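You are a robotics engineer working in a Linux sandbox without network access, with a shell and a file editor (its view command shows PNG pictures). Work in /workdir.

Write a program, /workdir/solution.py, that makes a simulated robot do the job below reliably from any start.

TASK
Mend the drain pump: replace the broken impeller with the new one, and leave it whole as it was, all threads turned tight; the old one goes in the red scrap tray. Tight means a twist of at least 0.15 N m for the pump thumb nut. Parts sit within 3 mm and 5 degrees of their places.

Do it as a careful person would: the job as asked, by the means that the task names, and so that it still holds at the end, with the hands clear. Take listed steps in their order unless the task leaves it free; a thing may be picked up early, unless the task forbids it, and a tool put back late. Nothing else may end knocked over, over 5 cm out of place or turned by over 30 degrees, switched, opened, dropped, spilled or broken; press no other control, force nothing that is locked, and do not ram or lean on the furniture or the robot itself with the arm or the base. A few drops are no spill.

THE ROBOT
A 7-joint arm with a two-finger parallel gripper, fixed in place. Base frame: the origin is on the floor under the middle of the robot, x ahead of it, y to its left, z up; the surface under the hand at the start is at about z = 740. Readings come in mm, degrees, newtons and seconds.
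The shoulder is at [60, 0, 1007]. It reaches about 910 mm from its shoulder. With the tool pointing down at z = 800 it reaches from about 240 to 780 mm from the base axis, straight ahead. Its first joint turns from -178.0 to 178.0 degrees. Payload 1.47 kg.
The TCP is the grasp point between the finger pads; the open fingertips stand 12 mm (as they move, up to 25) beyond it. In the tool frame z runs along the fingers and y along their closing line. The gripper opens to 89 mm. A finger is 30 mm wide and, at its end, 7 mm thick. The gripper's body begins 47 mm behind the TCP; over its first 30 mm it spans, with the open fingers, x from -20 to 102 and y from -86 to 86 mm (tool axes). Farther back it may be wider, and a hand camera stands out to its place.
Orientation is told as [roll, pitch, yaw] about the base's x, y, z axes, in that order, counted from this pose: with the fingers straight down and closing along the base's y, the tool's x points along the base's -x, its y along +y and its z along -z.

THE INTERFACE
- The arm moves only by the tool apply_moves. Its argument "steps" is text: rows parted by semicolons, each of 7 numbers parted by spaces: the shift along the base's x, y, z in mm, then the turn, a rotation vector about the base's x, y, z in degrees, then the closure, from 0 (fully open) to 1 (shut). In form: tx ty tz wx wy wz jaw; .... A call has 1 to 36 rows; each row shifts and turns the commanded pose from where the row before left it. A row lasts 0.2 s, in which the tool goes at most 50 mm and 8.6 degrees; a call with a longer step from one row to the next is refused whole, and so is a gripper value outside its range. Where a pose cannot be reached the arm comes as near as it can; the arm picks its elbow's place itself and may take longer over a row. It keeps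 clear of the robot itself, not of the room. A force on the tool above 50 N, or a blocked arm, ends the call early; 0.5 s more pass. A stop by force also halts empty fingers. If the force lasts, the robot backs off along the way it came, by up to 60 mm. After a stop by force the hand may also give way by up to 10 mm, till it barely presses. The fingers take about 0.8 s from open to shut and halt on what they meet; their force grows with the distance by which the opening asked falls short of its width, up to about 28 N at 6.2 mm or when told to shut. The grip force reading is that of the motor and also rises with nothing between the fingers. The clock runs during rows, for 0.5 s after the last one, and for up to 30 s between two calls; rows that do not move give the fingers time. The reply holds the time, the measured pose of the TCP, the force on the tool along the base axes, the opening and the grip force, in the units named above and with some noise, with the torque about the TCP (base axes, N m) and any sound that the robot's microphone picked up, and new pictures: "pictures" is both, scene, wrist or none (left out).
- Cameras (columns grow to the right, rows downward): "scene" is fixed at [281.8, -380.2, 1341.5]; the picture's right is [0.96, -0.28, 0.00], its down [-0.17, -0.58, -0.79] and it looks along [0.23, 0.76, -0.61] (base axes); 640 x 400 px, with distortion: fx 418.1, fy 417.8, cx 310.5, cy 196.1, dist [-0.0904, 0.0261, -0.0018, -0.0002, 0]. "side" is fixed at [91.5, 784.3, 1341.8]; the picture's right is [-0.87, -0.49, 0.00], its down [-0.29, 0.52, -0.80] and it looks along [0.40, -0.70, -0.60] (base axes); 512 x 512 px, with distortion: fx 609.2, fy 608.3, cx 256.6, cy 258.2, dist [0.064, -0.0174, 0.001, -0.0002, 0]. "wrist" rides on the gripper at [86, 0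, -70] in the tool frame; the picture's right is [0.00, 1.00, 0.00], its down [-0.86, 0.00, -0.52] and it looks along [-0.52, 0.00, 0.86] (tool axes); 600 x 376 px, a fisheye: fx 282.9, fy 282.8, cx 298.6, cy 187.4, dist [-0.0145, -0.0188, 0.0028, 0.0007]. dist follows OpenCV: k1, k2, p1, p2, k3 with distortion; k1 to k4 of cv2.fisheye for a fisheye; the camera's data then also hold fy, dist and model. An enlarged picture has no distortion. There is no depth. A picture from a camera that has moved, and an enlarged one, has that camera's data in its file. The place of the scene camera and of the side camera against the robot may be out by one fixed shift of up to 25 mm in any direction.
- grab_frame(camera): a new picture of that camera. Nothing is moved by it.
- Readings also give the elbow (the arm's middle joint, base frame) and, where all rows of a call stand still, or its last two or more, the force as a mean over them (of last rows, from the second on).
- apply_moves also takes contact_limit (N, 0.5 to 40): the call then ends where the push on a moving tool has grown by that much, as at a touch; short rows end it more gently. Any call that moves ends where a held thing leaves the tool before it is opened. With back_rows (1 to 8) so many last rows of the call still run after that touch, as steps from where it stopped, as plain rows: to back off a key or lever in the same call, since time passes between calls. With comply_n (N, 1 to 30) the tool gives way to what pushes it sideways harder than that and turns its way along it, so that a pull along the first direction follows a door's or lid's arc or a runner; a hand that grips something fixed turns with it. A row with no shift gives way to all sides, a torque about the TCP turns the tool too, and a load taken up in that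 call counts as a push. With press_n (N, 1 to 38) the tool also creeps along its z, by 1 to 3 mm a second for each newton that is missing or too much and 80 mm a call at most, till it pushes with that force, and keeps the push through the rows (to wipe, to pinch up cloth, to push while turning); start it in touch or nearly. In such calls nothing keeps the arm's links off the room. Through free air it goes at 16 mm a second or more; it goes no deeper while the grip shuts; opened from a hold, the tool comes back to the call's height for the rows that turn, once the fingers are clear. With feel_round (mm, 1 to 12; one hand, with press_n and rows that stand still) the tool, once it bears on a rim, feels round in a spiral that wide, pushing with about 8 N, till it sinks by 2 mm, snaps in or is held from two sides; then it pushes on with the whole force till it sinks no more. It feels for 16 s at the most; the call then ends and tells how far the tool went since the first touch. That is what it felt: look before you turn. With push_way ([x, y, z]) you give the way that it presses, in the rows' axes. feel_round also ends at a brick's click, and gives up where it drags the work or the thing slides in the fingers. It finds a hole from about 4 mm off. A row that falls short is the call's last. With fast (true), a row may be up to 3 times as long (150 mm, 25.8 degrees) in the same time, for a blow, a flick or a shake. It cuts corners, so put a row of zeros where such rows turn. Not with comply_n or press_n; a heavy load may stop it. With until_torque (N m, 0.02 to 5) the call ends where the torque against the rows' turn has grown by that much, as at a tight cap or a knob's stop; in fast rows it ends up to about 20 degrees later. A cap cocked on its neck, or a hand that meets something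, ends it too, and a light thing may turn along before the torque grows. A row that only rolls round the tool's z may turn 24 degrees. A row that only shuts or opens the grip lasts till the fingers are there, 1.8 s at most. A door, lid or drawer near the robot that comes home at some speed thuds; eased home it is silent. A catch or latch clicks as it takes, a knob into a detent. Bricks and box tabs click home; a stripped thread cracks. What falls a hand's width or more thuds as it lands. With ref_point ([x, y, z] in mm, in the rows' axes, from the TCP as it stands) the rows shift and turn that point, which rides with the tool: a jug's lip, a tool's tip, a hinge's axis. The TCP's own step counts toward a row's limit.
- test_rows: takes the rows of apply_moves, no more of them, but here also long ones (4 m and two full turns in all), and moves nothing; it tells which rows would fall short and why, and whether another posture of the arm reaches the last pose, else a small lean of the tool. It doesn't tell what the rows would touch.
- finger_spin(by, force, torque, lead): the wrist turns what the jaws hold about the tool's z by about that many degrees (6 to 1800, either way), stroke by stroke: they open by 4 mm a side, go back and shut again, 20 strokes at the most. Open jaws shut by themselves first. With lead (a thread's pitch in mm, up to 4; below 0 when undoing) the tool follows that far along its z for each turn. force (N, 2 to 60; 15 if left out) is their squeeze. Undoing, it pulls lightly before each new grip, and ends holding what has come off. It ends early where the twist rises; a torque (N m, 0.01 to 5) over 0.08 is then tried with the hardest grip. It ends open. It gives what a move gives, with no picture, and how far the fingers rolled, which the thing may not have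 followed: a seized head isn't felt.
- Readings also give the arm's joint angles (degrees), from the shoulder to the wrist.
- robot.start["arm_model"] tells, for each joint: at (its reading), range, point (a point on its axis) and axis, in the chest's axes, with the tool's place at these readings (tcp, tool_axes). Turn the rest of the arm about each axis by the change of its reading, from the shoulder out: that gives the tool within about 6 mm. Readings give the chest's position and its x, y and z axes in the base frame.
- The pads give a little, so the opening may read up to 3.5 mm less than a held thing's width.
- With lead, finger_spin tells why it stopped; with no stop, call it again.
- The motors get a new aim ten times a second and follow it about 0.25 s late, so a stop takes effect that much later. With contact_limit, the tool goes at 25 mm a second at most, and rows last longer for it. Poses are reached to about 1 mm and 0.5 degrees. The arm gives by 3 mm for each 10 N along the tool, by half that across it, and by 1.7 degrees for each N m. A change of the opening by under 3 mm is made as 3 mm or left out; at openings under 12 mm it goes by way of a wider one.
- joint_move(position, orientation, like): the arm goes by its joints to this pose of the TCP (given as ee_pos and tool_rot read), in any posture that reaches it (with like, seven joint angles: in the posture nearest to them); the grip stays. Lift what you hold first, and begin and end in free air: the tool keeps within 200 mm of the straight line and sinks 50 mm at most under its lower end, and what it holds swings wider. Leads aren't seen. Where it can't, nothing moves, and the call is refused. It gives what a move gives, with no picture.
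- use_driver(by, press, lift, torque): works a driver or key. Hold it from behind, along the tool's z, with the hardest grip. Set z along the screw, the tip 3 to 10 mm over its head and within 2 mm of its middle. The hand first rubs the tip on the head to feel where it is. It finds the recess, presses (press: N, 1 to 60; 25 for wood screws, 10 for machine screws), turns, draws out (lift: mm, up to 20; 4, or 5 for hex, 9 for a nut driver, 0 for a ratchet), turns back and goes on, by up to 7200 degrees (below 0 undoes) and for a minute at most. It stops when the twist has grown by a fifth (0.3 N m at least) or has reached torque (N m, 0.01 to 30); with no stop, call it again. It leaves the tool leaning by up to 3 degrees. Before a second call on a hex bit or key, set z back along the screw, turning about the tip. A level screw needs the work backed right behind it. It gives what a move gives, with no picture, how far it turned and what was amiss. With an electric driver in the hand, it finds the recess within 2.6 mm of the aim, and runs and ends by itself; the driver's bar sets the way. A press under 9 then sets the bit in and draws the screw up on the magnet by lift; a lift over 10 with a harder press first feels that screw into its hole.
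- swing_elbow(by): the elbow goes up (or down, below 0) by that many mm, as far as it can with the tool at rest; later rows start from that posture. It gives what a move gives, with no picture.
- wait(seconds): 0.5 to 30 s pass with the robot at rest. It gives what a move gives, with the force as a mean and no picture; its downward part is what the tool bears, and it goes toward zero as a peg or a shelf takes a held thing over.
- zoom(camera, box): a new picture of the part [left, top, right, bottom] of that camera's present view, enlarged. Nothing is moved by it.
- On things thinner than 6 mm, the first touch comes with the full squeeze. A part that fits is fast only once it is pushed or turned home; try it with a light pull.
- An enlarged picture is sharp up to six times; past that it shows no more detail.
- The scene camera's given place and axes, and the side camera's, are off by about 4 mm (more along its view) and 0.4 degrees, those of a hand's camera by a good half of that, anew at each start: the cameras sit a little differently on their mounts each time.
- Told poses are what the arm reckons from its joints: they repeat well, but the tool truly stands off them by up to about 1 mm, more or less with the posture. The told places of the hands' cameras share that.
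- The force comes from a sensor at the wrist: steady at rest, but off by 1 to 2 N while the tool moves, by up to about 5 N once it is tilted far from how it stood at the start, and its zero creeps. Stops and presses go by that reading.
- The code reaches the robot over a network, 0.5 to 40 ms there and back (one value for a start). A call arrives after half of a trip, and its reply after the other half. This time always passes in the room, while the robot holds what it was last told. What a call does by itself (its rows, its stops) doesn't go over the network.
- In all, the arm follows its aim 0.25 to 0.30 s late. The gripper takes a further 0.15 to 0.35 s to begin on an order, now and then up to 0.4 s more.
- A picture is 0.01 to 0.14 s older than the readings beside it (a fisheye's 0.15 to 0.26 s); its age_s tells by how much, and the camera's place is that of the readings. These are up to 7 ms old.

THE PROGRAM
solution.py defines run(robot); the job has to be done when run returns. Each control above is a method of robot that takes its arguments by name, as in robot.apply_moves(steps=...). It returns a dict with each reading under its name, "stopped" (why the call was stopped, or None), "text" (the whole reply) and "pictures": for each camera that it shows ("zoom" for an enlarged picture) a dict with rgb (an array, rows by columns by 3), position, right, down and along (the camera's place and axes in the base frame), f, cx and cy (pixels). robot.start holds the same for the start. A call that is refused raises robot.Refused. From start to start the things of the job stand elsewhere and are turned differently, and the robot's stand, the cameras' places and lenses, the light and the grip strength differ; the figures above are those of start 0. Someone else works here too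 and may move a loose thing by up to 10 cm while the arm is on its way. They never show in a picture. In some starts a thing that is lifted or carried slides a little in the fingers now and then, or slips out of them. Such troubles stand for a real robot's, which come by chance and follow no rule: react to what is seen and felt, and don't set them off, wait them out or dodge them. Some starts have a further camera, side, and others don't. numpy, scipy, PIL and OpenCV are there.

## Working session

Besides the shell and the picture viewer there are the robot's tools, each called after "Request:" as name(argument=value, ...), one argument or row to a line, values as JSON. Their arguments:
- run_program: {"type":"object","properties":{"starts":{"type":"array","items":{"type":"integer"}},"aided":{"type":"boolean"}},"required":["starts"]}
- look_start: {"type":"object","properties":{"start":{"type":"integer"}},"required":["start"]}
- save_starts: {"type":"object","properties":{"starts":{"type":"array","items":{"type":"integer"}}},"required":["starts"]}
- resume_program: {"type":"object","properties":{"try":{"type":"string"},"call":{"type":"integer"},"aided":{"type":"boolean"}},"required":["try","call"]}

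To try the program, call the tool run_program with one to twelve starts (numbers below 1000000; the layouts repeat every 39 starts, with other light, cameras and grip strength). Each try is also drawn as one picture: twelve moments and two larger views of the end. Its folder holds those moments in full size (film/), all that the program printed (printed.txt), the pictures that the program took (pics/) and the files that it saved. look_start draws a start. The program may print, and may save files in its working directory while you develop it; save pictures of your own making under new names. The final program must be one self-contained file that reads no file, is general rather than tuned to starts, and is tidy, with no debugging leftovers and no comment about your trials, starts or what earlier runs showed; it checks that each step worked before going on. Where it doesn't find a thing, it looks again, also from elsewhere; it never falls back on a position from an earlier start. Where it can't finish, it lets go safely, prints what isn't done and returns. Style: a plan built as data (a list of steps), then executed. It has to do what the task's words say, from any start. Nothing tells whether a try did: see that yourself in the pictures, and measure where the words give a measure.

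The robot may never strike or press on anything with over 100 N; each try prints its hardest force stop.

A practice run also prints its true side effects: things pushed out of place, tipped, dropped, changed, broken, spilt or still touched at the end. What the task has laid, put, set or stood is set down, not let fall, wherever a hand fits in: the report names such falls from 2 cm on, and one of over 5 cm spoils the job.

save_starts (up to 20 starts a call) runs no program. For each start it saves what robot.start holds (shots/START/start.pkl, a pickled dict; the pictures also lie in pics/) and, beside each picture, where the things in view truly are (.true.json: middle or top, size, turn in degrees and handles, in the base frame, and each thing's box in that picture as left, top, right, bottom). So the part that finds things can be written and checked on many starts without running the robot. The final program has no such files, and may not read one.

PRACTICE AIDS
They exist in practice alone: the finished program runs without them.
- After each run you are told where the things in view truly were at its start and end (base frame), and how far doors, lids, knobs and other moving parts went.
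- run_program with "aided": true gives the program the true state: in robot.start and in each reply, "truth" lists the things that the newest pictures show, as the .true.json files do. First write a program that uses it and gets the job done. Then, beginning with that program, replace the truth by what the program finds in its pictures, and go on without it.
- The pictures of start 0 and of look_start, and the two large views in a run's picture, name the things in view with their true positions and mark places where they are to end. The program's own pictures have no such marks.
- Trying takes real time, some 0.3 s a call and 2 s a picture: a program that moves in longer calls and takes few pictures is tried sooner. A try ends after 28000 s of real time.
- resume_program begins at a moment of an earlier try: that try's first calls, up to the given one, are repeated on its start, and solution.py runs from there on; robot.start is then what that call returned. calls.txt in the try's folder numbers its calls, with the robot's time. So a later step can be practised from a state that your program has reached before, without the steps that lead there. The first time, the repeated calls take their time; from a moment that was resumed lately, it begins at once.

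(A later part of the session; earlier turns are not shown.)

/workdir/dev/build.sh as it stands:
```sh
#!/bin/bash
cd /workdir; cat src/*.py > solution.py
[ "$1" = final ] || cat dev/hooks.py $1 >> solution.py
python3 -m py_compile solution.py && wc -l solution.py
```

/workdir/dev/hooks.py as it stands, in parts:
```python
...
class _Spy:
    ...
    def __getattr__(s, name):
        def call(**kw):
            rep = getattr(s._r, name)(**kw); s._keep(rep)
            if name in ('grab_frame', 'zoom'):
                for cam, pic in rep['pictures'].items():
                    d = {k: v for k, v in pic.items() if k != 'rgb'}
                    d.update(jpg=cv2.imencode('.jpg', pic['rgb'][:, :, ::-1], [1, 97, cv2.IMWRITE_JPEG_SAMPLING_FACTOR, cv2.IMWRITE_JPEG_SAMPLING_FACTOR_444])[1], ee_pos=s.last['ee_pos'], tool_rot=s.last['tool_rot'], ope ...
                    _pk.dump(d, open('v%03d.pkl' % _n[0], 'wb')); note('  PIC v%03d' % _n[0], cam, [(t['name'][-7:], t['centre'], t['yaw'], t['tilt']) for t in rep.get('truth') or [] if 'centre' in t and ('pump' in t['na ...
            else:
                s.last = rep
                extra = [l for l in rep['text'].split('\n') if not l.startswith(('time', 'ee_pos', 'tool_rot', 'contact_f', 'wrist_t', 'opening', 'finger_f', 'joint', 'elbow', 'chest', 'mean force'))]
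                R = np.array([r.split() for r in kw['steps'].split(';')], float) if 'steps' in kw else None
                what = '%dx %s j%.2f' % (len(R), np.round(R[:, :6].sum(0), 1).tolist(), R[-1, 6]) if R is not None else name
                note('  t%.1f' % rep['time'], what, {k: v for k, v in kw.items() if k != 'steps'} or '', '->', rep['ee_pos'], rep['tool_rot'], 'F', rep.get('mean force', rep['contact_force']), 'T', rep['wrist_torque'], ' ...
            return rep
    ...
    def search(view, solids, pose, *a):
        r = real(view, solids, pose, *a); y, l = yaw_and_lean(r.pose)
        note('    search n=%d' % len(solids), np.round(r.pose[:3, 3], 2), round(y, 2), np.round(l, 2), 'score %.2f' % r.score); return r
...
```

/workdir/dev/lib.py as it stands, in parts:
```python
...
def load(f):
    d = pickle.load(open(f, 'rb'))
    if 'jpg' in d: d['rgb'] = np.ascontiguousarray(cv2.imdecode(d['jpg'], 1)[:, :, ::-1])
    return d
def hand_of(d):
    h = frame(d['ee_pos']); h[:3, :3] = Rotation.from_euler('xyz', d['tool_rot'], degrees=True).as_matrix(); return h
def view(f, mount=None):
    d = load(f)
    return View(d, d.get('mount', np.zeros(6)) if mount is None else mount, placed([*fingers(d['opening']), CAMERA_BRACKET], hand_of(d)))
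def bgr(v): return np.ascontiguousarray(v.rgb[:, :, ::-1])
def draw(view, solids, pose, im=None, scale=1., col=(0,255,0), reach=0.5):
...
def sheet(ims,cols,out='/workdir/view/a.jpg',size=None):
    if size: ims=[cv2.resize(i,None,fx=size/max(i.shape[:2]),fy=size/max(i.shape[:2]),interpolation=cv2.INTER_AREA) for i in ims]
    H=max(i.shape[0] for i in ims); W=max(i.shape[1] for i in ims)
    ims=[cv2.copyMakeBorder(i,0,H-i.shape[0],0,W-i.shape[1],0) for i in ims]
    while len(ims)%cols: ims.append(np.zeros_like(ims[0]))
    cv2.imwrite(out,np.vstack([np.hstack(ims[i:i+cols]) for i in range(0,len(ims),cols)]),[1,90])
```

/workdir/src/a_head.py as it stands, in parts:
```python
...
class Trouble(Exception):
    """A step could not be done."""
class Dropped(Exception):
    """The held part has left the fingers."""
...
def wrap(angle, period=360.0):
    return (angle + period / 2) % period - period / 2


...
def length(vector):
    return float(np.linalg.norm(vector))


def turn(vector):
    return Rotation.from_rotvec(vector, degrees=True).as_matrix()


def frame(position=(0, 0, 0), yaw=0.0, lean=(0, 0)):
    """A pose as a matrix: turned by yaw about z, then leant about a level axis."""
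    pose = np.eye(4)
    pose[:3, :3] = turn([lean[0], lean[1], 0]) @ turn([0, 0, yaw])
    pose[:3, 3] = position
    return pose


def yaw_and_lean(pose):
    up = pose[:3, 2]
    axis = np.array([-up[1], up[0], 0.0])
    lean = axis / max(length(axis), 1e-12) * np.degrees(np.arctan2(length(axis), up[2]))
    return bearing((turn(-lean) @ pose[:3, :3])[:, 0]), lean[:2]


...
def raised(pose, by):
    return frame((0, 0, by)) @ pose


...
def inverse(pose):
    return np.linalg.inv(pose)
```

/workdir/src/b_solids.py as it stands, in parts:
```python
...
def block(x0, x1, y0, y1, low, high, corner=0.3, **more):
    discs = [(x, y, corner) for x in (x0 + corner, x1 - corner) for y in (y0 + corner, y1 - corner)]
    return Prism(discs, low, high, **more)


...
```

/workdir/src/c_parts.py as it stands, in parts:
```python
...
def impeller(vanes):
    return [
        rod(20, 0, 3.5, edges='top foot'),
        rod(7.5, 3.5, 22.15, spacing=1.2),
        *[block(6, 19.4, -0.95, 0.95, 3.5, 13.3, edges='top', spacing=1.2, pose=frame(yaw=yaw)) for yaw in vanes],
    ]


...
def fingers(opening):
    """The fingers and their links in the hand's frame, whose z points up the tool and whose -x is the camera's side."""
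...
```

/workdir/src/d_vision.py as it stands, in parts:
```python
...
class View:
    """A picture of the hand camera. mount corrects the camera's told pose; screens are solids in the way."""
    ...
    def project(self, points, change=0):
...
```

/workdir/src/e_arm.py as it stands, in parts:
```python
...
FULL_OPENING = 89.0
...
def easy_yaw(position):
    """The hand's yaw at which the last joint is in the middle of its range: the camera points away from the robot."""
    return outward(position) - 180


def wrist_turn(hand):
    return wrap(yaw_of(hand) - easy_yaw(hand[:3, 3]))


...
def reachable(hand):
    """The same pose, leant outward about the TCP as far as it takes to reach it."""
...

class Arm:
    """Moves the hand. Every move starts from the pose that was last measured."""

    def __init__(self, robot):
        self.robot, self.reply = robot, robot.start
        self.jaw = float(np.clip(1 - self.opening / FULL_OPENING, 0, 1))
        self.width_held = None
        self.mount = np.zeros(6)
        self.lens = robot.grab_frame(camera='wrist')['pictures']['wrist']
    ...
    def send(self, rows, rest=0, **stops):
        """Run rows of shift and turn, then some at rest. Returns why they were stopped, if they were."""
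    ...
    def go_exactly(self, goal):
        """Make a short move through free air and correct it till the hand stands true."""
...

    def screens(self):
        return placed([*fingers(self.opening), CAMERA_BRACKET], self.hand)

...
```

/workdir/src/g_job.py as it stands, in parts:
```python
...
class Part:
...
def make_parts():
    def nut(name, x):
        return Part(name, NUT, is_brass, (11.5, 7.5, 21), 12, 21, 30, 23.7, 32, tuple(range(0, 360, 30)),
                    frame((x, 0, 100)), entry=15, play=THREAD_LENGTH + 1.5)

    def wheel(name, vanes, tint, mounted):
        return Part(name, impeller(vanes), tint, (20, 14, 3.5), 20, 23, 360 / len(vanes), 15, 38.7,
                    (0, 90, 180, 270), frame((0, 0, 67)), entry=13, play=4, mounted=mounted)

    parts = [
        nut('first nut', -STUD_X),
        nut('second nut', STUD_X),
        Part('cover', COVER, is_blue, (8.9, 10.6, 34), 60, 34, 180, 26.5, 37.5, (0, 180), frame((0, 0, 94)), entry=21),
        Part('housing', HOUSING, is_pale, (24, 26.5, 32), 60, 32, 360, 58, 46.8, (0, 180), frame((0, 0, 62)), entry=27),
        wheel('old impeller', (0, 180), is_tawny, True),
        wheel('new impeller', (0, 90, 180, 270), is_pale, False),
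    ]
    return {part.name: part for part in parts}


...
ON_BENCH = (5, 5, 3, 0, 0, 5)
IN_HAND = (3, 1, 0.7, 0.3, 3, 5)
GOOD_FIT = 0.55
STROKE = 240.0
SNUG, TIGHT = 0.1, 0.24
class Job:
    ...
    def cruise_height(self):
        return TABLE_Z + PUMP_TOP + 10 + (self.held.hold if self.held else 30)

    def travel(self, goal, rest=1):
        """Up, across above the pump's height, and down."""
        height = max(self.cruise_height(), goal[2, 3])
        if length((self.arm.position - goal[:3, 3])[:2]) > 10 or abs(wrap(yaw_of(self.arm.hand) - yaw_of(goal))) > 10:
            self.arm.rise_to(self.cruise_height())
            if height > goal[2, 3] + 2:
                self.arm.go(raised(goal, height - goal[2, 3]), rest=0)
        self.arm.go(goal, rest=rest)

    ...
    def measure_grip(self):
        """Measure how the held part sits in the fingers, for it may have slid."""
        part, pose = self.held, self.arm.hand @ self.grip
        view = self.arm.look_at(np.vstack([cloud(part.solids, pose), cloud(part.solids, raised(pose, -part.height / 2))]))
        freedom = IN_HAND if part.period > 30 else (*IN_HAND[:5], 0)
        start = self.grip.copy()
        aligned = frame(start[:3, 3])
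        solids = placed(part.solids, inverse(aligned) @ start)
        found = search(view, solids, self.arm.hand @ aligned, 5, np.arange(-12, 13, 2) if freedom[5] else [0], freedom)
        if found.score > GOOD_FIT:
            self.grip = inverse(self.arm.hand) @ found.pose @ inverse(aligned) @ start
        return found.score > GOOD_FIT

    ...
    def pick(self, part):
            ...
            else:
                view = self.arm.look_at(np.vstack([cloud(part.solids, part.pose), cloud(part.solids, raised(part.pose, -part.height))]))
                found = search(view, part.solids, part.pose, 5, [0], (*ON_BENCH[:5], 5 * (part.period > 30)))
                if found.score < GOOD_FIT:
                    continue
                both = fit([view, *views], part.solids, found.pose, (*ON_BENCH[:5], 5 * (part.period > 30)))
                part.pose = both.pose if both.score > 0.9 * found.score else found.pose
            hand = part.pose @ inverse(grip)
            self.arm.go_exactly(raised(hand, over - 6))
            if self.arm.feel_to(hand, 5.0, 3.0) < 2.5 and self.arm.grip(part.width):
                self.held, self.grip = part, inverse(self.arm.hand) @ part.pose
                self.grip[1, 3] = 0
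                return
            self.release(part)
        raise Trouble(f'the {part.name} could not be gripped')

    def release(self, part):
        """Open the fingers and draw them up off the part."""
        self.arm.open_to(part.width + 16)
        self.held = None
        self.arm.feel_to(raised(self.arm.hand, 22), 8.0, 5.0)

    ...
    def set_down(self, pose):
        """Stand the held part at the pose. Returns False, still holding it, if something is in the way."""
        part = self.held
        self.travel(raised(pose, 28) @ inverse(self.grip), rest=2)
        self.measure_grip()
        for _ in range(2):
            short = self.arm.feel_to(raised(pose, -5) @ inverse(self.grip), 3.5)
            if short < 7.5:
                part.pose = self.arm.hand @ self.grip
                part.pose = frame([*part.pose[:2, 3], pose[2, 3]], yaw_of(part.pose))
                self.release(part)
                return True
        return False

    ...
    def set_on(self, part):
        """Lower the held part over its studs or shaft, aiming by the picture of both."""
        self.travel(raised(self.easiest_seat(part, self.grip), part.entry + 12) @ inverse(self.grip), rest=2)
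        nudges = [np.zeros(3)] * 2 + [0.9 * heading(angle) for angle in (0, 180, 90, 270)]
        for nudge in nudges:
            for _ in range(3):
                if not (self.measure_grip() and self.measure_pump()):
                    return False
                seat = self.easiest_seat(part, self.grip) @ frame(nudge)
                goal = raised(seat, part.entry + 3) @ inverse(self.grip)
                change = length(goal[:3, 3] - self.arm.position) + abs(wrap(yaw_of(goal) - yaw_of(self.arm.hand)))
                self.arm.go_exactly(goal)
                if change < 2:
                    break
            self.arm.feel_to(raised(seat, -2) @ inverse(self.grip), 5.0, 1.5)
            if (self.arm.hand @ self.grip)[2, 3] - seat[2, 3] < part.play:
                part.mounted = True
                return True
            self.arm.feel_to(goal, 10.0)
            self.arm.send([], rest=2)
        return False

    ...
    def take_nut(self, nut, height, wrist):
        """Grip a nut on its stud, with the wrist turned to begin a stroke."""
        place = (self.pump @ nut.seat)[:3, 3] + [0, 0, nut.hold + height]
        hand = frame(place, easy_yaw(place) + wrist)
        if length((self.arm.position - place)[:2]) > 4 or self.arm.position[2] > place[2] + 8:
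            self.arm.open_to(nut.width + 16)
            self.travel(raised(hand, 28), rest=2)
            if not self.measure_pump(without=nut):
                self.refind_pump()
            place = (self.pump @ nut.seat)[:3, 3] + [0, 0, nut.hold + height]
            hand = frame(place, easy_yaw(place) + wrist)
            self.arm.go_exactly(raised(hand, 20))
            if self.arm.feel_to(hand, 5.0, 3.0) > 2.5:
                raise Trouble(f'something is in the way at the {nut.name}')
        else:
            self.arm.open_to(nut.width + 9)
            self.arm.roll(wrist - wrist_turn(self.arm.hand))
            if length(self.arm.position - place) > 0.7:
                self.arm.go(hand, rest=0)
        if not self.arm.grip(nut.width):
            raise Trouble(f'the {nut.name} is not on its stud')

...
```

```bash
cd /workdir && cat runs/*/log.txt runs/*/printed.txt 2>/dev/null | grep -oE "(stopped|out of reach|heard|finger_spin|the fingers)[^']*" | sed -E 's/[0-9.]+/N/g' | sort | uniq -c | sort -rn | cut -c1-330 | head -30; cat runs/017_start40/calls.txt | sed -n 1,6p; cat runs/017_start40/printed.txt
```

```text
     35 stopped in row N: the force on the tool changed by as much as was asked; the commanded pose now lies on the row
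      3 out of reach, approached as far as the arm can: row N
      2 stopped in row N: the held thing left the tool; the commanded pose is now the measured one
      1 the fingersN
      1 heard: thud
      1 heard: snap
      1 heard: pop
1 0.0 s grab_frame
2 0.8 s apply_moves
3 6.4 s apply_moves
4 6.4 s grab_frame
5 8.0 s apply_moves
6 8.1 s grab_frame
The old impeller slipped out of the fingers.
Stopped: the old impeller was not found. Not done: put the old impeller in the scrap tray; press the new impeller on; put the housing on; put the cover on; put the first nut on; screw the first nut down; put the second nut on; screw the second nut down; tighten the first nut; tighten the second nut.
```

```bash
cd /workdir && sed -n 28,75p runs/017_start40/log.txt | cut -c1-230; for r in 003 004 005 006 007 008 009 010 011 012 013; do echo $r; grep -c . runs/${r}_start0/calls.txt; grep -h finger_spin runs/${r}_start0/calls.txt | head -3; done
```

```text
  PIC v010 zoom [('p motor', [590.0, 324.0, 797.0], -86.0, 0), ('housing', [578.0, 323.0, 818.0], -86.0, 0), ('p cover', [590.0, 324.0, 851.0], -86.0, 0), ('mpeller', [627.0, 560.0, 755.0], 49.0, 0), ('umb nut', [586.0, 374.0, 850
    search n=27 [590.33 320.64 740.  ] -86.22 [-0.  0.] score 0.81
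    search n=27 [590.34 320.65 740.  ] 93.77 [-0.  0.] score 0.82
    fit n=27 views=4 [590.64 323.07 740.  ] -86.06 score 0.85
    fit n=27 views=4 [590.6  323.08 740.  ] 93.92 score 0.80
    PUMP [590.64 323.07 740.  ] -86.06 None [-1.94  0.18  1.07  0.01 -0.09 -0.04]
# unscrew ['first nut']
  t48.5 1x [0.0, 0.0, 0.0, 0.0, 0.0, 0.0] j0.55  -> [592.0, 320.6, 929.9] [0.0, 0.1, -28.8] F [0.31, -0.03, -0.08] T [-0.02, 0.05, 0.0] op 40.0 j [-10, 50, 66, 77, -45, 81, -96] 
  t55.1 30x [-4.8, 52.4, -21.9, -0.2, 0.0, -235.9] j0.55  -> [586.2, 372.4, 910.3] [0.2, -0.2, 95.1] F [-0.1, 0.2, 0.0] T [-0.02, -0.01, 0.0] op 40.0 j [18, 40, 26, 73, -17, 71, 129] 
  t56.3 3x [1.0, 0.6, -10.3, -0.2, -0.2, 0.2] j0.55  -> [586.9, 373.0, 899.0] [-0.2, 0.2, 95.2] F [0.12, -0.04, 0.2] T [0.02, 0.04, 0.0] op 40.0 j [18, 41, 25, 74, -18, 69, 130] 
# measure_pump []
  PIC v011 zoom [('p motor', [590.0, 324.0, 797.0], -86.0, 0), ('housing', [578.0, 323.0, 818.0], -86.0, 0), ('p cover', [590.0, 324.0, 851.0], -86.0, 0), ('mpeller', [627.0, 560.0, 755.0], 49.0, 0), ('umb nut', [586.0, 374.0, 850
    fit n=25 views=1 [590.35 322.94 740.31] -86.01 score 0.90
    PUMP [590.35 322.94 740.31] -86.01 True 
  t57.4 2x [-0.0, -0.2, -6.7, 0.2, 0.2, 0.1] j0.55  -> [587.1, 372.2, 891.6] [0.1, 0.1, 95.5] F [-0.1, 0.1, 0.3] T [-0.01, -0.02, 0.01] op 40.0 j [18, 41, 25, 74, -18, 69, 129] 
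  t58.4 2x [-0.2, 0.6, 0.7, 0.1, -0.1, -0.2] j0.55  -> [586.2, 372.9, 893.1] [0.0, 0.1, 95.5] F [-0.1, 0.1, 0.4] T [-0.01, -0.01, 0.0] op 40.0 j [18, 41, 25, 74, -18, 69, 129] 
  t59.4 2x [0.7, -0.1, -0.8, 0.1, 0.0, -0.2] j0.55  -> [587.6, 373.1, 891.8] [0.1, 0.1, 95.0] F [0.1, 0.1, 0.3] T [0.0, 0.02, 0.01] op 40.0 j [18, 42, 25, 74, -18, 69, 130] 
  t60.4 2x [-0.7, -0.3, 0.5, 0.1, -0.1, 0.3] j0.55  -> [586.7, 372.2, 892.9] [-0.3, -0.2, 95.0] F [0.3, 0.0, 0.0] T [0.01, 0.03, 0.0] op 40.0 j [18, 41, 25, 75, -18, 68, 130] 
  t61.3 2x [0.2, 0.6, -0.6, -0.2, 0.3, 0.3] j0.55  -> [586.8, 373.5, 891.8] [0.1, 0.1, 95.5] F [0.2, 0.2, 0.5] T [-0.03, 0.03, 0.0] op 40.0 j [18, 42, 25, 74, -18, 69, 129] 
  t62.3 2x [0.1, -0.7, 0.5, 0.1, -0.1, -0.2] j0.55  -> [586.9, 372.3, 893.0] [0.1, 0.1, 95.5] F [0.3, 0.2, 0.2] T [-0.03, 0.04, 0.0] op 40.0 j [18, 41, 25, 74, -18, 69, 129] 
  t63.3 2x [-0.0, 0.5, -0.7, 0.1, -0.1, -0.2] j0.55  -> [587.5, 372.6, 891.7] [0.0, -0.6, 95.0] F [0.3, 0.3, 0.2] T [-0.05, 0.04, 0.0] op 40.0 j [18, 41, 25, 74, -17, 68, 129] 
  t65.2 7x [-0.6, 0.2, -19.4, -0.6, -0.1, 0.3] j0.55 {'contact_limit': 5.0} -> [586.1, 372.4, 872.3] [0.1, 0.1, 95.5] F [0.2, 0.1, 0.2] T [0.0, 0.02, 0.0] op 40.0 j [18, 42, 25, 76, -18, 66, 129] 
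  t66.6 1x [0.0, 0.0, 0.0, 0.0, 0.0, 0.0] j1.00  -> [586.5, 372.5, 872.4] [0.0, 0.1, 95.5] F [0.98, 0.39, 0.12] T [0.02, 0.0, 0.01] op 24.0 j [18, 42, 25, 76, -18, 66, 129] 
  t67.5 2x [0.0, 0.0, 0.0, 0.0, 0.0, 0.0] j1.00  -> [586.5, 372.5, 872.4] [0.0, 0.1, 95.5] F [2.02, 0.66, 0.37] T [0.1, -0.04, 0.0] op 24.0 j [18, 42, 25, 76, -18, 66, 129] 
  t70.4 11x [0.0, 0.0, 0.7, -0.0, 0.4, 240.0] j1.00  -> [584.6, 373.5, 872.3] [0.0, 0.2, -24.2] F [-3.6, 0.3, -0.7] T [0.01, 0.01, -0.02] op 24.0 j [-1, 57, 63, 74, -50, 78, -96] 
  t71.6 1x [0.0, 0.0, 0.0, 0.0, 0.0, 0.0] j0.63  -> [586.7, 372.7, 873.3] [0.0, 0.2, -24.6] F [-1.22, 0.43, -0.55] T [-0.04, 0.0, 0.01] op 32.6 j [-1, 57, 63, 73, -50, 78, -96] 
  t74.3 11x [0.0, 0.0, 0.0, -0.8, 0.3, -240.1] j0.63  -> [586.2, 372.9, 873.8] [0.3, -0.2, 95.1] F [-0.3, 0.4, 0.2] T [-0.04, -0.04, 0.01] op 32.6 j [18, 42, 25, 76, -17, 66, 129] 
  t75.1 1x [0.7, -0.1, -0.8, -0.2, -0.3, 0.2] j0.63  -> [586.7, 372.6, 872.9] [0.0, 0.2, 95.3] F [0.2, 0.2, 0.0] T [-0.02, 0.04, 0.0] op 32.6 j [19, 42, 24, 76, -18, 66, 130] 
  t76.5 1x [0.0, 0.0, 0.0, 0.0, 0.0, 0.0] j1.00  -> [585.6, 372.8, 873.0] [0.1, 0.2, 95.3] F [-1.26, -0.36, 0.43] T [-0.04, 0.11, 0.01] op 24.0 j [19, 42, 24, 76, -18, 66, 130] 
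  t77.5 2x [0.0, 0.0, 0.0, 0.0, 0.0, 0.0] j1.00  -> [585.6, 372.9, 873.0] [0.1, 0.2, 95.3] F [-2.29, -0.74, 0.66] T [-0.05, 0.11, -0.01] op 24.0 j [19, 42, 24, 76, -18, 66, 130] 
  t80.2 11x [0.0, 0.0, 0.7, 0.3, 0.9, 240.0] j1.00  -> [585.0, 373.8, 873.3] [-0.4, 0.0, -24.2] F [-5.0, 1.1, -0.8] T [0.02, 0.03, -0.01] op 24.0 j [-1, 58, 63, 73, -51, 78, -96] 
  t82.2 1x [0.0, 0.0, 0.0, 0.0, 0.0, 0.0] j0.63  -> [585.0, 373.7, 873.3] [-0.4, 0.0, -24.0] F [-0.18, 0.48, 0.01] T [0.01, 0.01, 0.0] op 32.6 j [-1, 58, 63, 73, -50, 78, -96] 
  t85.0 11x [0.0, 0.0, 0.0, -0.7, -1.5, -240.6] j0.63  -> [587.2, 372.3, 873.4] [0.2, 0.2, 94.6] F [-0.3, 0.2, -0.2] T [-0.03, -0.03, 0.01] op 32.6 j [19, 42, 24, 75, -18, 66, 130] 
  t86.2 1x [0.0, 0.0, 0.0, 0.0, 0.0, 0.0] j1.00  -> [585.9, 372.7, 873.2] [0.4, 0.2, 95.1] F [-1.3, -0.54, 0.63] T [-0.02, 0.09, 0.01] op 24.0 j [19, 42, 25, 75, -18, 67, 130] 
  t87.1 2x [0.0, 0.0, 0.0, 0.0, 0.0, 0.0] j1.00  -> [585.9, 372.7, 873.2] [0.4, 0.3, 95.1] F [-2.2, -0.84, 0.91] T [-0.03, 0.1, -0.01] op 24.0 j [19, 42, 25, 75, -18, 67, 130] 
  t89.9 11x [0.0, 0.0, 0.7, 1.6, 1.4, 240.0] j1.00  -> [585.9, 374.1, 873.3] [-0.7, 0.4, -24.6] F [-3.7, 2.0, 0.3] T [0.13, -0.06, -0.02] op 24.0 j [0, 58, 62, 72, -49, 79, -96] 
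  t91.9 1x [0.0, 0.0, 0.0, 0.0, 0.0, 0.0] j0.63  -> [585.8, 374.0, 873.4] [-0.6, 0.4, -24.4] F [-0.21, 0.55, -0.08] T [-0.05, 0.01, 0.0] op 32.6 j [0, 58, 62, 72, -49, 78, -97] 
  t94.7 11x [0.0, 0.0, 0.0, -2.6, -1.6, -240.2] j0.63  -> [586.6, 373.0, 874.6] [0.5, -0.1, 94.8] F [0.0, 0.6, -0.1] T [-0.08, -0.01, 0.0] op 32.6 j [20, 42, 23, 75, -16, 66, 129] 
  t96.2 1x [0.0, 0.0, 0.0, 0.0, 0.0, 0.0] j1.00  -> [586.8, 372.7, 874.7] [0.5, 0.0, 94.9] F [-0.02, 0.25, 0.12] T [-0.08, 0.05, 0.0] op 24.0 j [20, 42, 23, 75, -16, 66, 129] 
  t97.2 2x [0.0, 0.0, 0.0, 0.0, 0.0, 0.0] j1.00  -> [586.8, 372.7, 874.7] [0.5, 0.0, 94.9] F [-0.48, 0.14, 0.21] T [-0.07, 0.03, 0.0] op 24.0 j [20, 42, 23, 75, -16, 66, 129] 
  t100.0 11x [0.0, 0.0, 0.7, 2.1, 0.2, 240.0] j1.00  -> [585.3, 374.0, 874.8] [-0.5, 0.5, -24.8] F [-3.5, 1.8, -1.2] T [0.01, 0.03, -0.02] op 24.0 j [0, 57, 62, 72, -49, 78, -96] 
  t101.5 1x [0.0, 0.0, 0.0, 0.0, 0.0, 0.0] j0.63  -> [585.3, 373.9, 875.0] [-0.4, 0.5, -24.7] F [-0.39, 0.6, 0.0] T [-0.04, 0.01, -0.01] op 32.6 j [0, 57, 62, 72, -49, 78, -97] 
  t104.5 11x [0.0, 0.0, 0.0, -2.6, -0.6, -239.8] j0.63  -> [586.9, 373.2, 875.9] [0.7, -0.1, 95.1] F [-0.2, 0.1, 0.2] T [-0.01, -0.02, 0.0] op 32.6 j [19, 42, 24, 74, -17, 67, 129] 
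  t105.2 1x [-0.0, -0.4, -0.9, -0.0, -0.7, 0.2] j0.63  -> [587.7, 372.1, 875.3] [0.0, 0.0, 95.1] F [0.0, 0.1, 0.2] T [-0.01, 0.0, -0.01] op 32.6 j [19, 42, 24, 76, -17, 66, 129] 
  t106.6 1x [0.0, 0.0, 0.0, 0.0, 0.0, 0.0] j1.00  -> [586.2, 372.8, 875.2] [0.1, 0.0, 95.2] F [-1.36, -0.44, 0.57] T [-0.02, 0.03, -0.01] op 24.0 j [19, 42, 24, 76, -17, 66, 129] 
  t107.6 2x [0.0, 0.0, 0.0, 0.0, 0.0, 0.0] j1.00  -> [586.2, 372.8, 875.2] [0.1, 0.0, 95.3] F [-2.54, -0.75, 0.77] T [-0.01, 0.04, 0.01] op 24.0 j [19, 42, 24, 76, -17, 66, 129] 
  t110.3 11x [0.0, 0.0, 0.7, 0.4, 0.0, 240.0] j1.00  -> [585.2, 373.7, 875.3] [0.0, 0.4, -24.4] F [-2.5, 3.1, -1.4] T [-0.02, -0.04, -0.03] op 24.0 j [0, 56, 61, 73, -48, 77, -97] 
  t111.9 1x [0.0, 0.0, 0.0, 0.0, 0.0, 0.0] j0.63  -> [585.3, 373.7, 875.5] [0.0, 0.4, -24.2] F [-0.43, 0.63, 0.04] T [0.0, -0.01, 0.0] op 32.6 j [0, 56, 61, 73, -48, 77, -97] 
003
17
004
25
005
30
006
18
11 69.7 s finger_spin
13 132.5 s finger_spin
15 195.9 s finger_spin
007
37
11 69.7 s finger_spin
13 132.5 s finger_spin
15 195.9 s finger_spin
008
94
11 69.7 s finger_spin
13 132.5 s finger_spin
15 195.9 s finger_spin
009
163
11 69.7 s finger_spin
13 132.5 s finger_spin
15 195.9 s finger_spin
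010
229
11 69.7 s finger_spin
13 132.5 s finger_spin
15 195.9 s finger_spin
011
298
11 69.7 s finger_spin
13 132.5 s finger_spin
15 195.9 s finger_spin
012
350
11 69.7 s finger_spin
13 132.5 s finger_spin
15 195.9 s finger_spin
013
322
11 69.7 s finger_spin
13 132.5 s finger_spin
15 195.9 s finger_spin
```

```bash
cd /workdir && cat > dev/t5.py <<'E'
exec(open('/workdir/dev/lib.py').read())
v=view('runs/017_start40/v021.pkl')
pose=frame((590.7,321.76,739.98+67),-85.92)
stub=[block(6,12,-.95,.95,3.5,8,edges='top',spacing=.8,pose=frame(yaw=y)) for y in (90,270)]
im=draw(v,impeller((0,180))+stub,pose,scale=2)
p=(v.project(pose[:3,3]+[0,0,8])*2).astype(int); print(im.shape,p)
c=lambda i:i[max(p[1]-260,0):p[1]+260,max(p[0]-260,0):p[0]+260]
raw=cv2.resize(bgr(v),None,fx=2,fy=2,interpolation=cv2.INTER_CUBIC)
sheet([c(raw),c(im)],2)
for n in (23,31):
    f='runs/017_start40/v%03d.pkl'%n; v=view(f); d=load(f); h=hand_of(d)
    for fr in ((3,1,5,.3,3,8),(1,1,8,1,3,8)):
      for dz in (0,-3,-6):
        start=h@frame((-.75,0,-38.41+dz),0)
        r=search(v,impeller((0,180)),start,4,np.arange(-12,13,2),fr); g=inverse(h)@r.pose
        print(n,fr,dz,np.round(g[:3,3],2),np.round(yaw_and_lean(g)[0],1),np.round(yaw_and_lean(g)[1],1),round(r.score,2))
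E
python3 dev/t5.py
```

```text
(1200, 1200, 3) [591 697]
23 (3, 1, 5, 0.3, 3, 8) 0 [ -1.03   0.14 -44.58] 6.3 [ 0.1 -0.8] 0.98
23 (3, 1, 5, 0.3, 3, 8) -3 [ -0.67   0.12 -45.04] 6.2 [ 0.1 -1. ] 0.98
23 (3, 1, 5, 0.3, 3, 8) -6 [ -0.92   0.2  -44.84] 6.6 [ 0.1 -0.7] 0.99
23 (1, 1, 8, 1, 3, 8) 0 [ -0.75   0.1  -41.85] 5.2 [ 0.  -0.3] 0.72
23 (1, 1, 8, 1, 3, 8) -3 [ -0.66   0.12 -45.09] 6.2 [ 0.  -0.9] 0.98
23 (1, 1, 8, 1, 3, 8) -6 [ -0.64   0.12 -45.12] 6.2 [ 0.  -0.9] 0.98
31 (3, 1, 5, 0.3, 3, 8) 0 [ -0.83  -0.37 -44.  ] 6.7 [ 0.1 -0.6] 0.98
31 (3, 1, 5, 0.3, 3, 8) -3 [ -0.68  -0.38 -44.26] 6.7 [ 0.1 -0.5] 0.98
31 (3, 1, 5, 0.3, 3, 8) -6 [ -0.48  -0.38 -44.52] 6.7 [ 0.1 -0.5] 0.99
31 (1, 1, 8, 1, 3, 8) 0 [ -0.6   -0.41 -44.38] 6.2 [ 0.1 -0.3] 0.97
31 (1, 1, 8, 1, 3, 8) -3 [ -0.58  -0.38 -44.37] 0.0 [-0.  -0.5] 0.92
31 (1, 1, 8, 1, 3, 8) -6 [ -0.55  -0.38 -44.46] 6.7 [ 0.1 -0.5] 0.99
```

View /workdir/view/a.jpg

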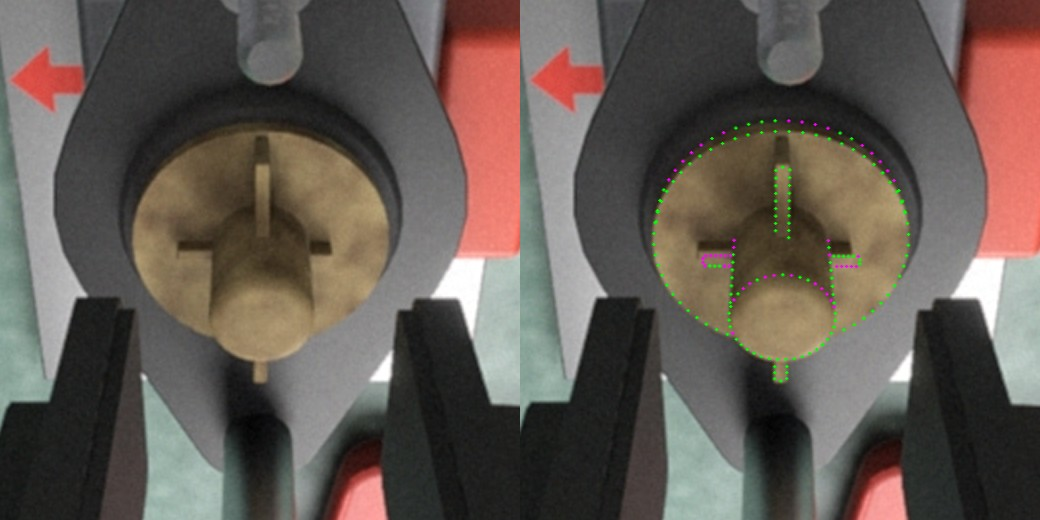

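```bash
cd /workdir && python3 - <<'E'
import re
s=open('src/e_arm.py').read()
a=s.index('class Arm:')
s=s[:a]+'''def between(start, goal, share):
    """The pose that lies a share of the way from one pose to another close by."""
    pose = frame(start[:3, 3] + share * (goal - start)[:3, 3])
    pose[:3, :3] = turn(share * turn_from(start, goal)) @ start[:3, :3]
    return pose


def turn_from(start, goal):
    return Rotation.from_matrix(goal[:3, :3] @ start[:3, :3].T).as_rotvec(degrees=True)


def gap(one, other):
    """How far two poses are apart, a degree counting as a mm."""
    return length([*(one - other)[:3, 3], *turn_from(one, other)])


class Arm:
    """Moves the hand. aim is the commanded pose, which the measured one follows to about half a mm."""

    def __init__(self, robot):
        self.robot, self.reply = robot, robot.start
        self.aim, self.jaw = self.hand, float(np.clip(1 - self.opening / FULL_OPENING, 0, 1))
        self.width_held = None
        self.mount = np.zeros(6)
        self.lens = robot.grab_frame(camera='wrist')['pictures']['wrist']
        self.camera_in_hand = inverse(self.hand) @ View(self.lens, self.mount).told

    @property
    def hand(self):
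        pose = frame(self.reply['ee_pos'])
        pose[:3, :3] = Rotation.from_euler('xyz', self.reply['tool_rot'], degrees=True).as_matrix()
        return pose

    @property
    def position(self):
        return np.array(self.reply['ee_pos'], float)

    @property
    def force(self):
        return np.array(self.reply.get('mean force', self.reply['contact_force']), float)

    @property
    def opening(self):
        return self.reply['opening']

    def heard(self, sound):
        return any(line.startswith('heard') and sound in line for line in self.reply['text'].splitlines())

    def follow(self, poses, rest=0, **stops):
        """Run through the poses, a row each, then rest for some rows. Returns why it was stopped, if it was."""
        poses = [*poses, *(poses[-1:] or [self.aim]) * rest]
        for first in range(0, len(poses), 36):
            path = [self.aim, *poses[first:first + 36]]
            rows = [(*(after - before)[:3, 3], *turn_from(before, after), self.jaw) for before, after in zip(path, path[1:])]
            self.reply = self.robot.apply_moves(steps='; '.join(' '.join(f'{v:.4f}' for v in row) for row in rows), **stops)
            stopped = self.reply['stopped'] or ''
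            self.track(path, stopped)
            if self.width_held and (self.opening < self.width_held - 4 or 'left the tool' in stopped):
                self.width_held = None
                raise Dropped('the held part left the fingers')
            if stopped:
                return stopped
        return None

    def track(self, path, stopped):
        """Work out where a call has left the commanded pose; in free air the measured pose corrects it."""
        hand, self.aim = self.hand, path[-1]
        if 'on the row' in stopped:
            passed = [between(*ends, share) for ends in zip(path, path[1:]) for share in np.linspace(0, 1, 9)]
            self.aim = min(passed, key=lambda pose: gap(pose, hand))
        elif stopped or (gap(self.aim, hand) > 4 and length(self.force) < 3):
            self.aim = hand
        elif gap(path[0], path[-1]) > 2 and gap(path[-2], path[-1]) < 5 and length(self.force) < 1.5:
            self.aim = between(self.aim, hand, 0.25)

    def path_to(self, goal, stride):
        """Poses up to the goal, turning the hand the way that keeps the last joint within its range."""
        start, (yaw, lean), (_, goal_lean) = self.aim[:3, 3], yaw_and_lean(self.aim), yaw_and_lean(goal)
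        wound = easy_yaw(start) - self.reply['joint angles'][6]
        yaw, goal_yaw = wound + wrap(yaw - wound), easy_yaw(goal[:3, 3]) + wrist_turn(goal)
        shift, spin, tip = goal[:3, 3] - start, goal_yaw - yaw, goal_lean - lean
        count = int(max(length(shift) / stride, np.hypot(spin, length(tip)) / 8)) + 1
        return [frame(start + share * shift, yaw + share * spin, lean + share * tip)
                for share in np.linspace(0, 1, count + 1)[1:]]

    def go(self, goal, stride=40.0, rest=1):
        """Move through free air."""
        goal = reachable(goal)
        for _ in range(3):
            stopped = self.follow(self.path_to(goal, stride), rest)
            if gap(self.hand, goal) < 5:
                return
            if stopped and length(self.force) > 10:
                break
        raise Trouble(f'the hand did not get to {np.round(goal[:3, 3])}')

    def feel_to(self, goal, limit=4.0, stride=2.0):
        """Move slowly, stopping at a touch. Returns how far short of the goal the hand stays."""
        goal = reachable(goal)
        self.follow(self.path_to(goal, stride), contact_limit=limit)
        return length(self.position - goal[:3, 3])

    def shift(self, by, stride=10.0, rest=0, **stops):
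        shares = np.linspace(0, 1, int(length(by) / stride) + 2)[1:]
        return self.follow([frame(share * np.asarray(by)) @ self.aim for share in shares], rest, **stops)

    def roll(self, by, rise=0.0, stride=23.0, rest=0, **stops):
        """Turn about the tool's axis, anticlockwise as seen from above."""
        shares = np.linspace(0, 1, int(abs(by) / stride) + 2)[1:]
        return self.follow([raised(self.aim @ frame(yaw=share * by), share * rise) for share in shares], rest, **stops)

    def pause(self):
        self.follow([], rest=3)

    def rise_to(self, height):
        if self.position[2] < height - 2:
            self.go(raised(self.aim, height - self.aim[2, 3]), rest=0)

    def bear(self, way, force, done):
        """Pull (way 1) or push (way -1) straight, harder and harder up to the force, till done() holds.

        The arm bends under the load, so each step also takes out the side force. Ends unloaded."""
        finished = False
        for _ in range(60):
            stopped = self.shift([*np.clip(0.2 * self.force[:2], -1.5, 1.5), 1.5 * way])
            finished = done()
            if stopped or finished or abs(self.force[2]) > force:
                break
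        if abs(self.force[2]) > 3:
            self.shift((self.hand - self.aim)[:3, 3], stride=4.0)
        return finished

    def raise_elbow(self):
        """Turning the hand lets the elbow sink to one side; bring it back up."""
        for _ in range(12):
            height = self.reply['elbow'][2]
            if abs(self.reply['joint angles'][2]) < 30:
                return
            self.reply = self.robot.swing_elbow(by=12)
            if self.reply['elbow'][2] < height + 3:
                return

    def open_to(self, opening):
        self.jaw, self.width_held = float(np.clip(1 - opening / FULL_OPENING, 0, 1)), None
        self.follow([], rest=1)

    def grip(self, width):
        """Shut the fingers. Returns whether they hold something of that width."""
        self.jaw = 1.0
        self.follow([], rest=1)
        self.pause()
        self.width_held = width if -3.5 < self.opening - width < 2 else None
        return self.width_held is not None

'''+s[s.index('    def screens(self):'):]
open('src/e_arm.py','w').write(s)

s=open('src/g_job.py').read()
def rep(a,b,n=1):
    global s
    assert s.count(a)>=1,a
    s=s.replace(a,b)
rep('''    def wheel(name, vanes, tint, mounted):
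        return Part(name, impeller(vanes), tint, (20, 14, 3.5), 20, 23, 360 / len(vanes), 15, 38.7,
                    (0, 90, 180, 270), frame((0, 0, 67)), entry=13, play=4, mounted=mounted)
''','''    def wheel(name, vanes, tint, hold, mounted):
        return Part(name, impeller(vanes), tint, (20, 14, 3.5), 20, 23, 360 / len(vanes), 15, hold,
                    vanes, frame((0, 0, 67)), entry=13, play=4, mounted=mounted)
''')
rep("26.5, 37.5, (0, 180)","26.5, 33.5, (0, 180)")
rep("58, 46.8, (0, 180)","58, 39.4, (43, 137, 223, 317)")
rep("is_tawny, True)","is_tawny, 34.5, True)")
rep("is_pale, False)","is_pale, 38.7, False)")
rep("IN_HAND = (3, 1, 0.7, 0.3, 3, 5)","IN_HAND = (1.5, 1, 3, 0.5, 3, 8)")
rep('''        found = search(view, solids, self.arm.hand @ aligned, 5, np.arange(-12, 13, 2) if freedom[5] else [0], freedom)
''','''        yaws = np.arange(-12, 13, 2) if freedom[5] else [0]
        found = max((search(view, solids, raised(self.arm.hand @ aligned, -slide), 4, yaws, freedom) for slide in (0, 6)),
                    key=lambda found: found.score)
''')
rep("self.arm.go_exactly(raised(hand, over - 6))","self.arm.go(raised(hand, over - 6), 10.0)")
rep("self.arm.go_exactly(goal)","self.arm.go(goal, 10.0)")
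rep("self.arm.go_exactly(raised(hand, 20))","self.arm.go(raised(hand, 20), 10.0)")
rep("self.arm.feel_to(raised(self.arm.hand, 22), 8.0, 5.0)","self.arm.feel_to(raised(self.arm.aim, 26), 8.0, 5.0)")
rep("self.arm.send([], rest=2)","self.arm.pause()")
rep("if short < 7.5:","if short < 5 + 8:")
rep('''            self.arm.roll(wrist - wrist_turn(self.arm.hand))
            if length(self.arm.position - place) > 0.7:
                self.arm.go(hand, rest=0)
''','''            self.arm.roll(wrist - wrist_turn(self.arm.aim))
            self.arm.go(hand, rest=0)
''')
rep('''            self.arm.rise_to(self.cruise_height())
            if height >''','''            self.arm.rise_to(self.cruise_height())
            if not self.held:
                self.arm.raise_elbow()
            if height >''')
rep("STROKE = 240.0","STROKE = 180.0")
open('src/g_job.py','w').write(s)
s=open('dev/hooks.py').read()
rep('''[(t['name'][-7:], t['centre'], t['yaw'], t['tilt']) for t in rep.get('truth') or [] if 'centre' in t and ('pump' in t['name'] or 'impeller' in t['name'])] or \'\'''',
'''' '.join('%s(%d,%d,%d y%d t%d)' % (t['name'].replace('pump ', '').replace('thumb ', '')[:3], *t['centre'], t['yaw'], t['tilt']) for t in rep.get('truth') or [] if 'centre' in t and ('pump' in t['name'] or 'impeller' in t['name']))''')
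rep("'->', rep['ee_pos']","'->', rep['ee_pos']")
rep("extra or '')","[e[:60] for e in extra] or '')")
open('dev/hooks.py','w').write(s)
E
dev/build.sh
```

```text
1347 solution.py
```

Request:
run_program(
  starts=[40,42,44],
  aided=true,
)

```text
start 40: the program ran to its end; ended at 968 s after 657 calls; force stops 0; side effects: none; picture: runs/019_start40/film.png
truly, at the start (base frame, mm): pump motor middle [590.0, 324.0, 797.0], turned -86.0 degrees; pump housing middle [578.0, 323.0, 818.0], turned -86.0 degrees; pump cover middle [590.0, 324.0, 851.0], turned -86.0 degrees; new impeller middle [627.0, 560.0, 755.0], turned 49.0 degrees; pump thumb nut middle [586.0, 374.0, 850.0], turned -86.0 degrees; pump thumb nut middle [594.0, 274.0, 850.0], turned -86.0 degrees; red scrap tray top [682.0, 147.0, 744.0], turned -96.0 degrees
truly, at the end (base frame, mm): pump motor middle [589.0, 324.0, 797.0], turned -86.0 degrees; pump housing middle [577.0, 324.0, 818.0], turned -86.0 degrees; pump cover middle [588.0, 325.0, 851.0], turned 94.0 degrees; new impeller middle [589.0, 324.0, 819.0], turned 5.0 degrees; pump thumb nut middle [586.0, 374.0, 850.0], turned -3.0 degrees; pump thumb nut middle [592.0, 274.0, 850.0], turned 27.0 degrees; broken impeller middle [680.0, 149.0, 755.0], turned -40.0 degrees; red scrap tray top [682.0, 147.0, 744.0], turned -96.0 degrees; red scrap tray middle [682.0, 147.0, 747.0], turned -96.0 degrees; leaflet middle [871.0, 342.0, 873.0], turned -90.0 degrees; parts tray middle [629.0, 566.0, 747.0], turned -88.0 degrees
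The pump is mended.

start 42: the program ran to its end; ended at 1048 s after 765 calls; force stops 0; side effects: none; picture: runs/019_start42/film.png
truly, at the start (base frame, mm): pump motor middle [579.0, 344.0, 797.0], turned -113.0 degrees; pump housing middle [568.0, 349.0, 818.0], turned -113.0 degrees; pump cover middle [579.0, 344.0, 851.0], turned -113.0 degrees; new impeller middle [625.0, 594.0, 755.0], turned 8.0 degrees; pump thumb nut middle [599.0, 390.0, 850.0], turned -113.0 degrees; pump thumb nut middle [560.0, 298.0, 850.0], turned -113.0 degrees; red scrap tray top [580.0, 135.0, 744.0], turned -57.0 degrees; red scrap tray middle [580.0, 135.0, 747.0], turned -57.0 degrees
truly, at the end (base frame, mm): pump motor middle [578.0, 344.0, 797.0], turned -115.0 degrees; pump housing middle [566.0, 350.0, 818.0], turned -115.0 degrees; pump cover middle [579.0, 345.0, 851.0], turned -114.0 degrees; new impeller middle [578.0, 344.0, 819.0], turned 65.0 degrees; pump thumb nut middle [599.0, 390.0, 850.0], turned -128.0 degrees; pump thumb nut middle [557.0, 299.0, 850.0], turned 34.0 degrees; broken impeller middle [581.0, 138.0, 755.0], turned -160.0 degrees; red scrap tray top [580.0, 135.0, 744.0], turned -57.0 degrees; red scrap tray middle [580.0, 135.0, 747.0], turned -57.0 degrees; leaflet middle [867.0, 398.0, 873.0], turned -94.0 degrees; parts tray middle [587.0, 626.0, 747.0], turned -108.0 degrees
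The pump is mended.

start 44: the program ran to its end; ended at 975 s after 687 calls; force stops 0; side effects: none; picture: runs/019_start44/film.png
truly, at the start (base frame, mm): pump motor middle [457.0, 288.0, 797.0], turned -53.0 degrees; pump housing middle [447.0, 280.0, 818.0], turned -53.0 degrees; pump cover middle [457.0, 288.0, 851.0], turned -53.0 degrees; new impeller middle [404.0, 552.0, 755.0], turned 143.0 degrees; pump thumb nut middle [427.0, 328.0, 850.0], turned -53.0 degrees; pump thumb nut middle [487.0, 248.0, 850.0], turned -53.0 degrees; red scrap tray top [459.0, 86.0, 744.0], turned -106.0 degrees; red scrap tray middle [459.0, 86.0, 747.0], turned -106.0 degrees
truly, at the end (base frame, mm): pump motor middle [454.0, 285.0, 797.0], turned -54.0 degrees; pump housing middle [444.0, 279.0, 818.0], turned -54.0 degrees; pump cover middle [454.0, 285.0, 851.0], turned 126.0 degrees; new impeller middle [454.0, 285.0, 819.0], turned 127.0 degrees; pump thumb nut middle [424.0, 326.0, 850.0], turned 73.0 degrees; pump thumb nut middle [483.0, 245.0, 850.0], turned -131.0 degrees; broken impeller middle [458.0, 86.0, 755.0], turned 20.0 degrees; red scrap tray top [459.0, 86.0, 744.0], turned -106.0 degrees; leaflet middle [721.0, 285.0, 873.0], turned -106.0 degrees; red scrap tray middle [459.0, 86.0, 747.0], turned -106.0 degrees; parts tray middle [423.0, 564.0, 747.0], turned -84.0 degrees
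The new impeller slipped out of the fingers.
The pump is mended.
```

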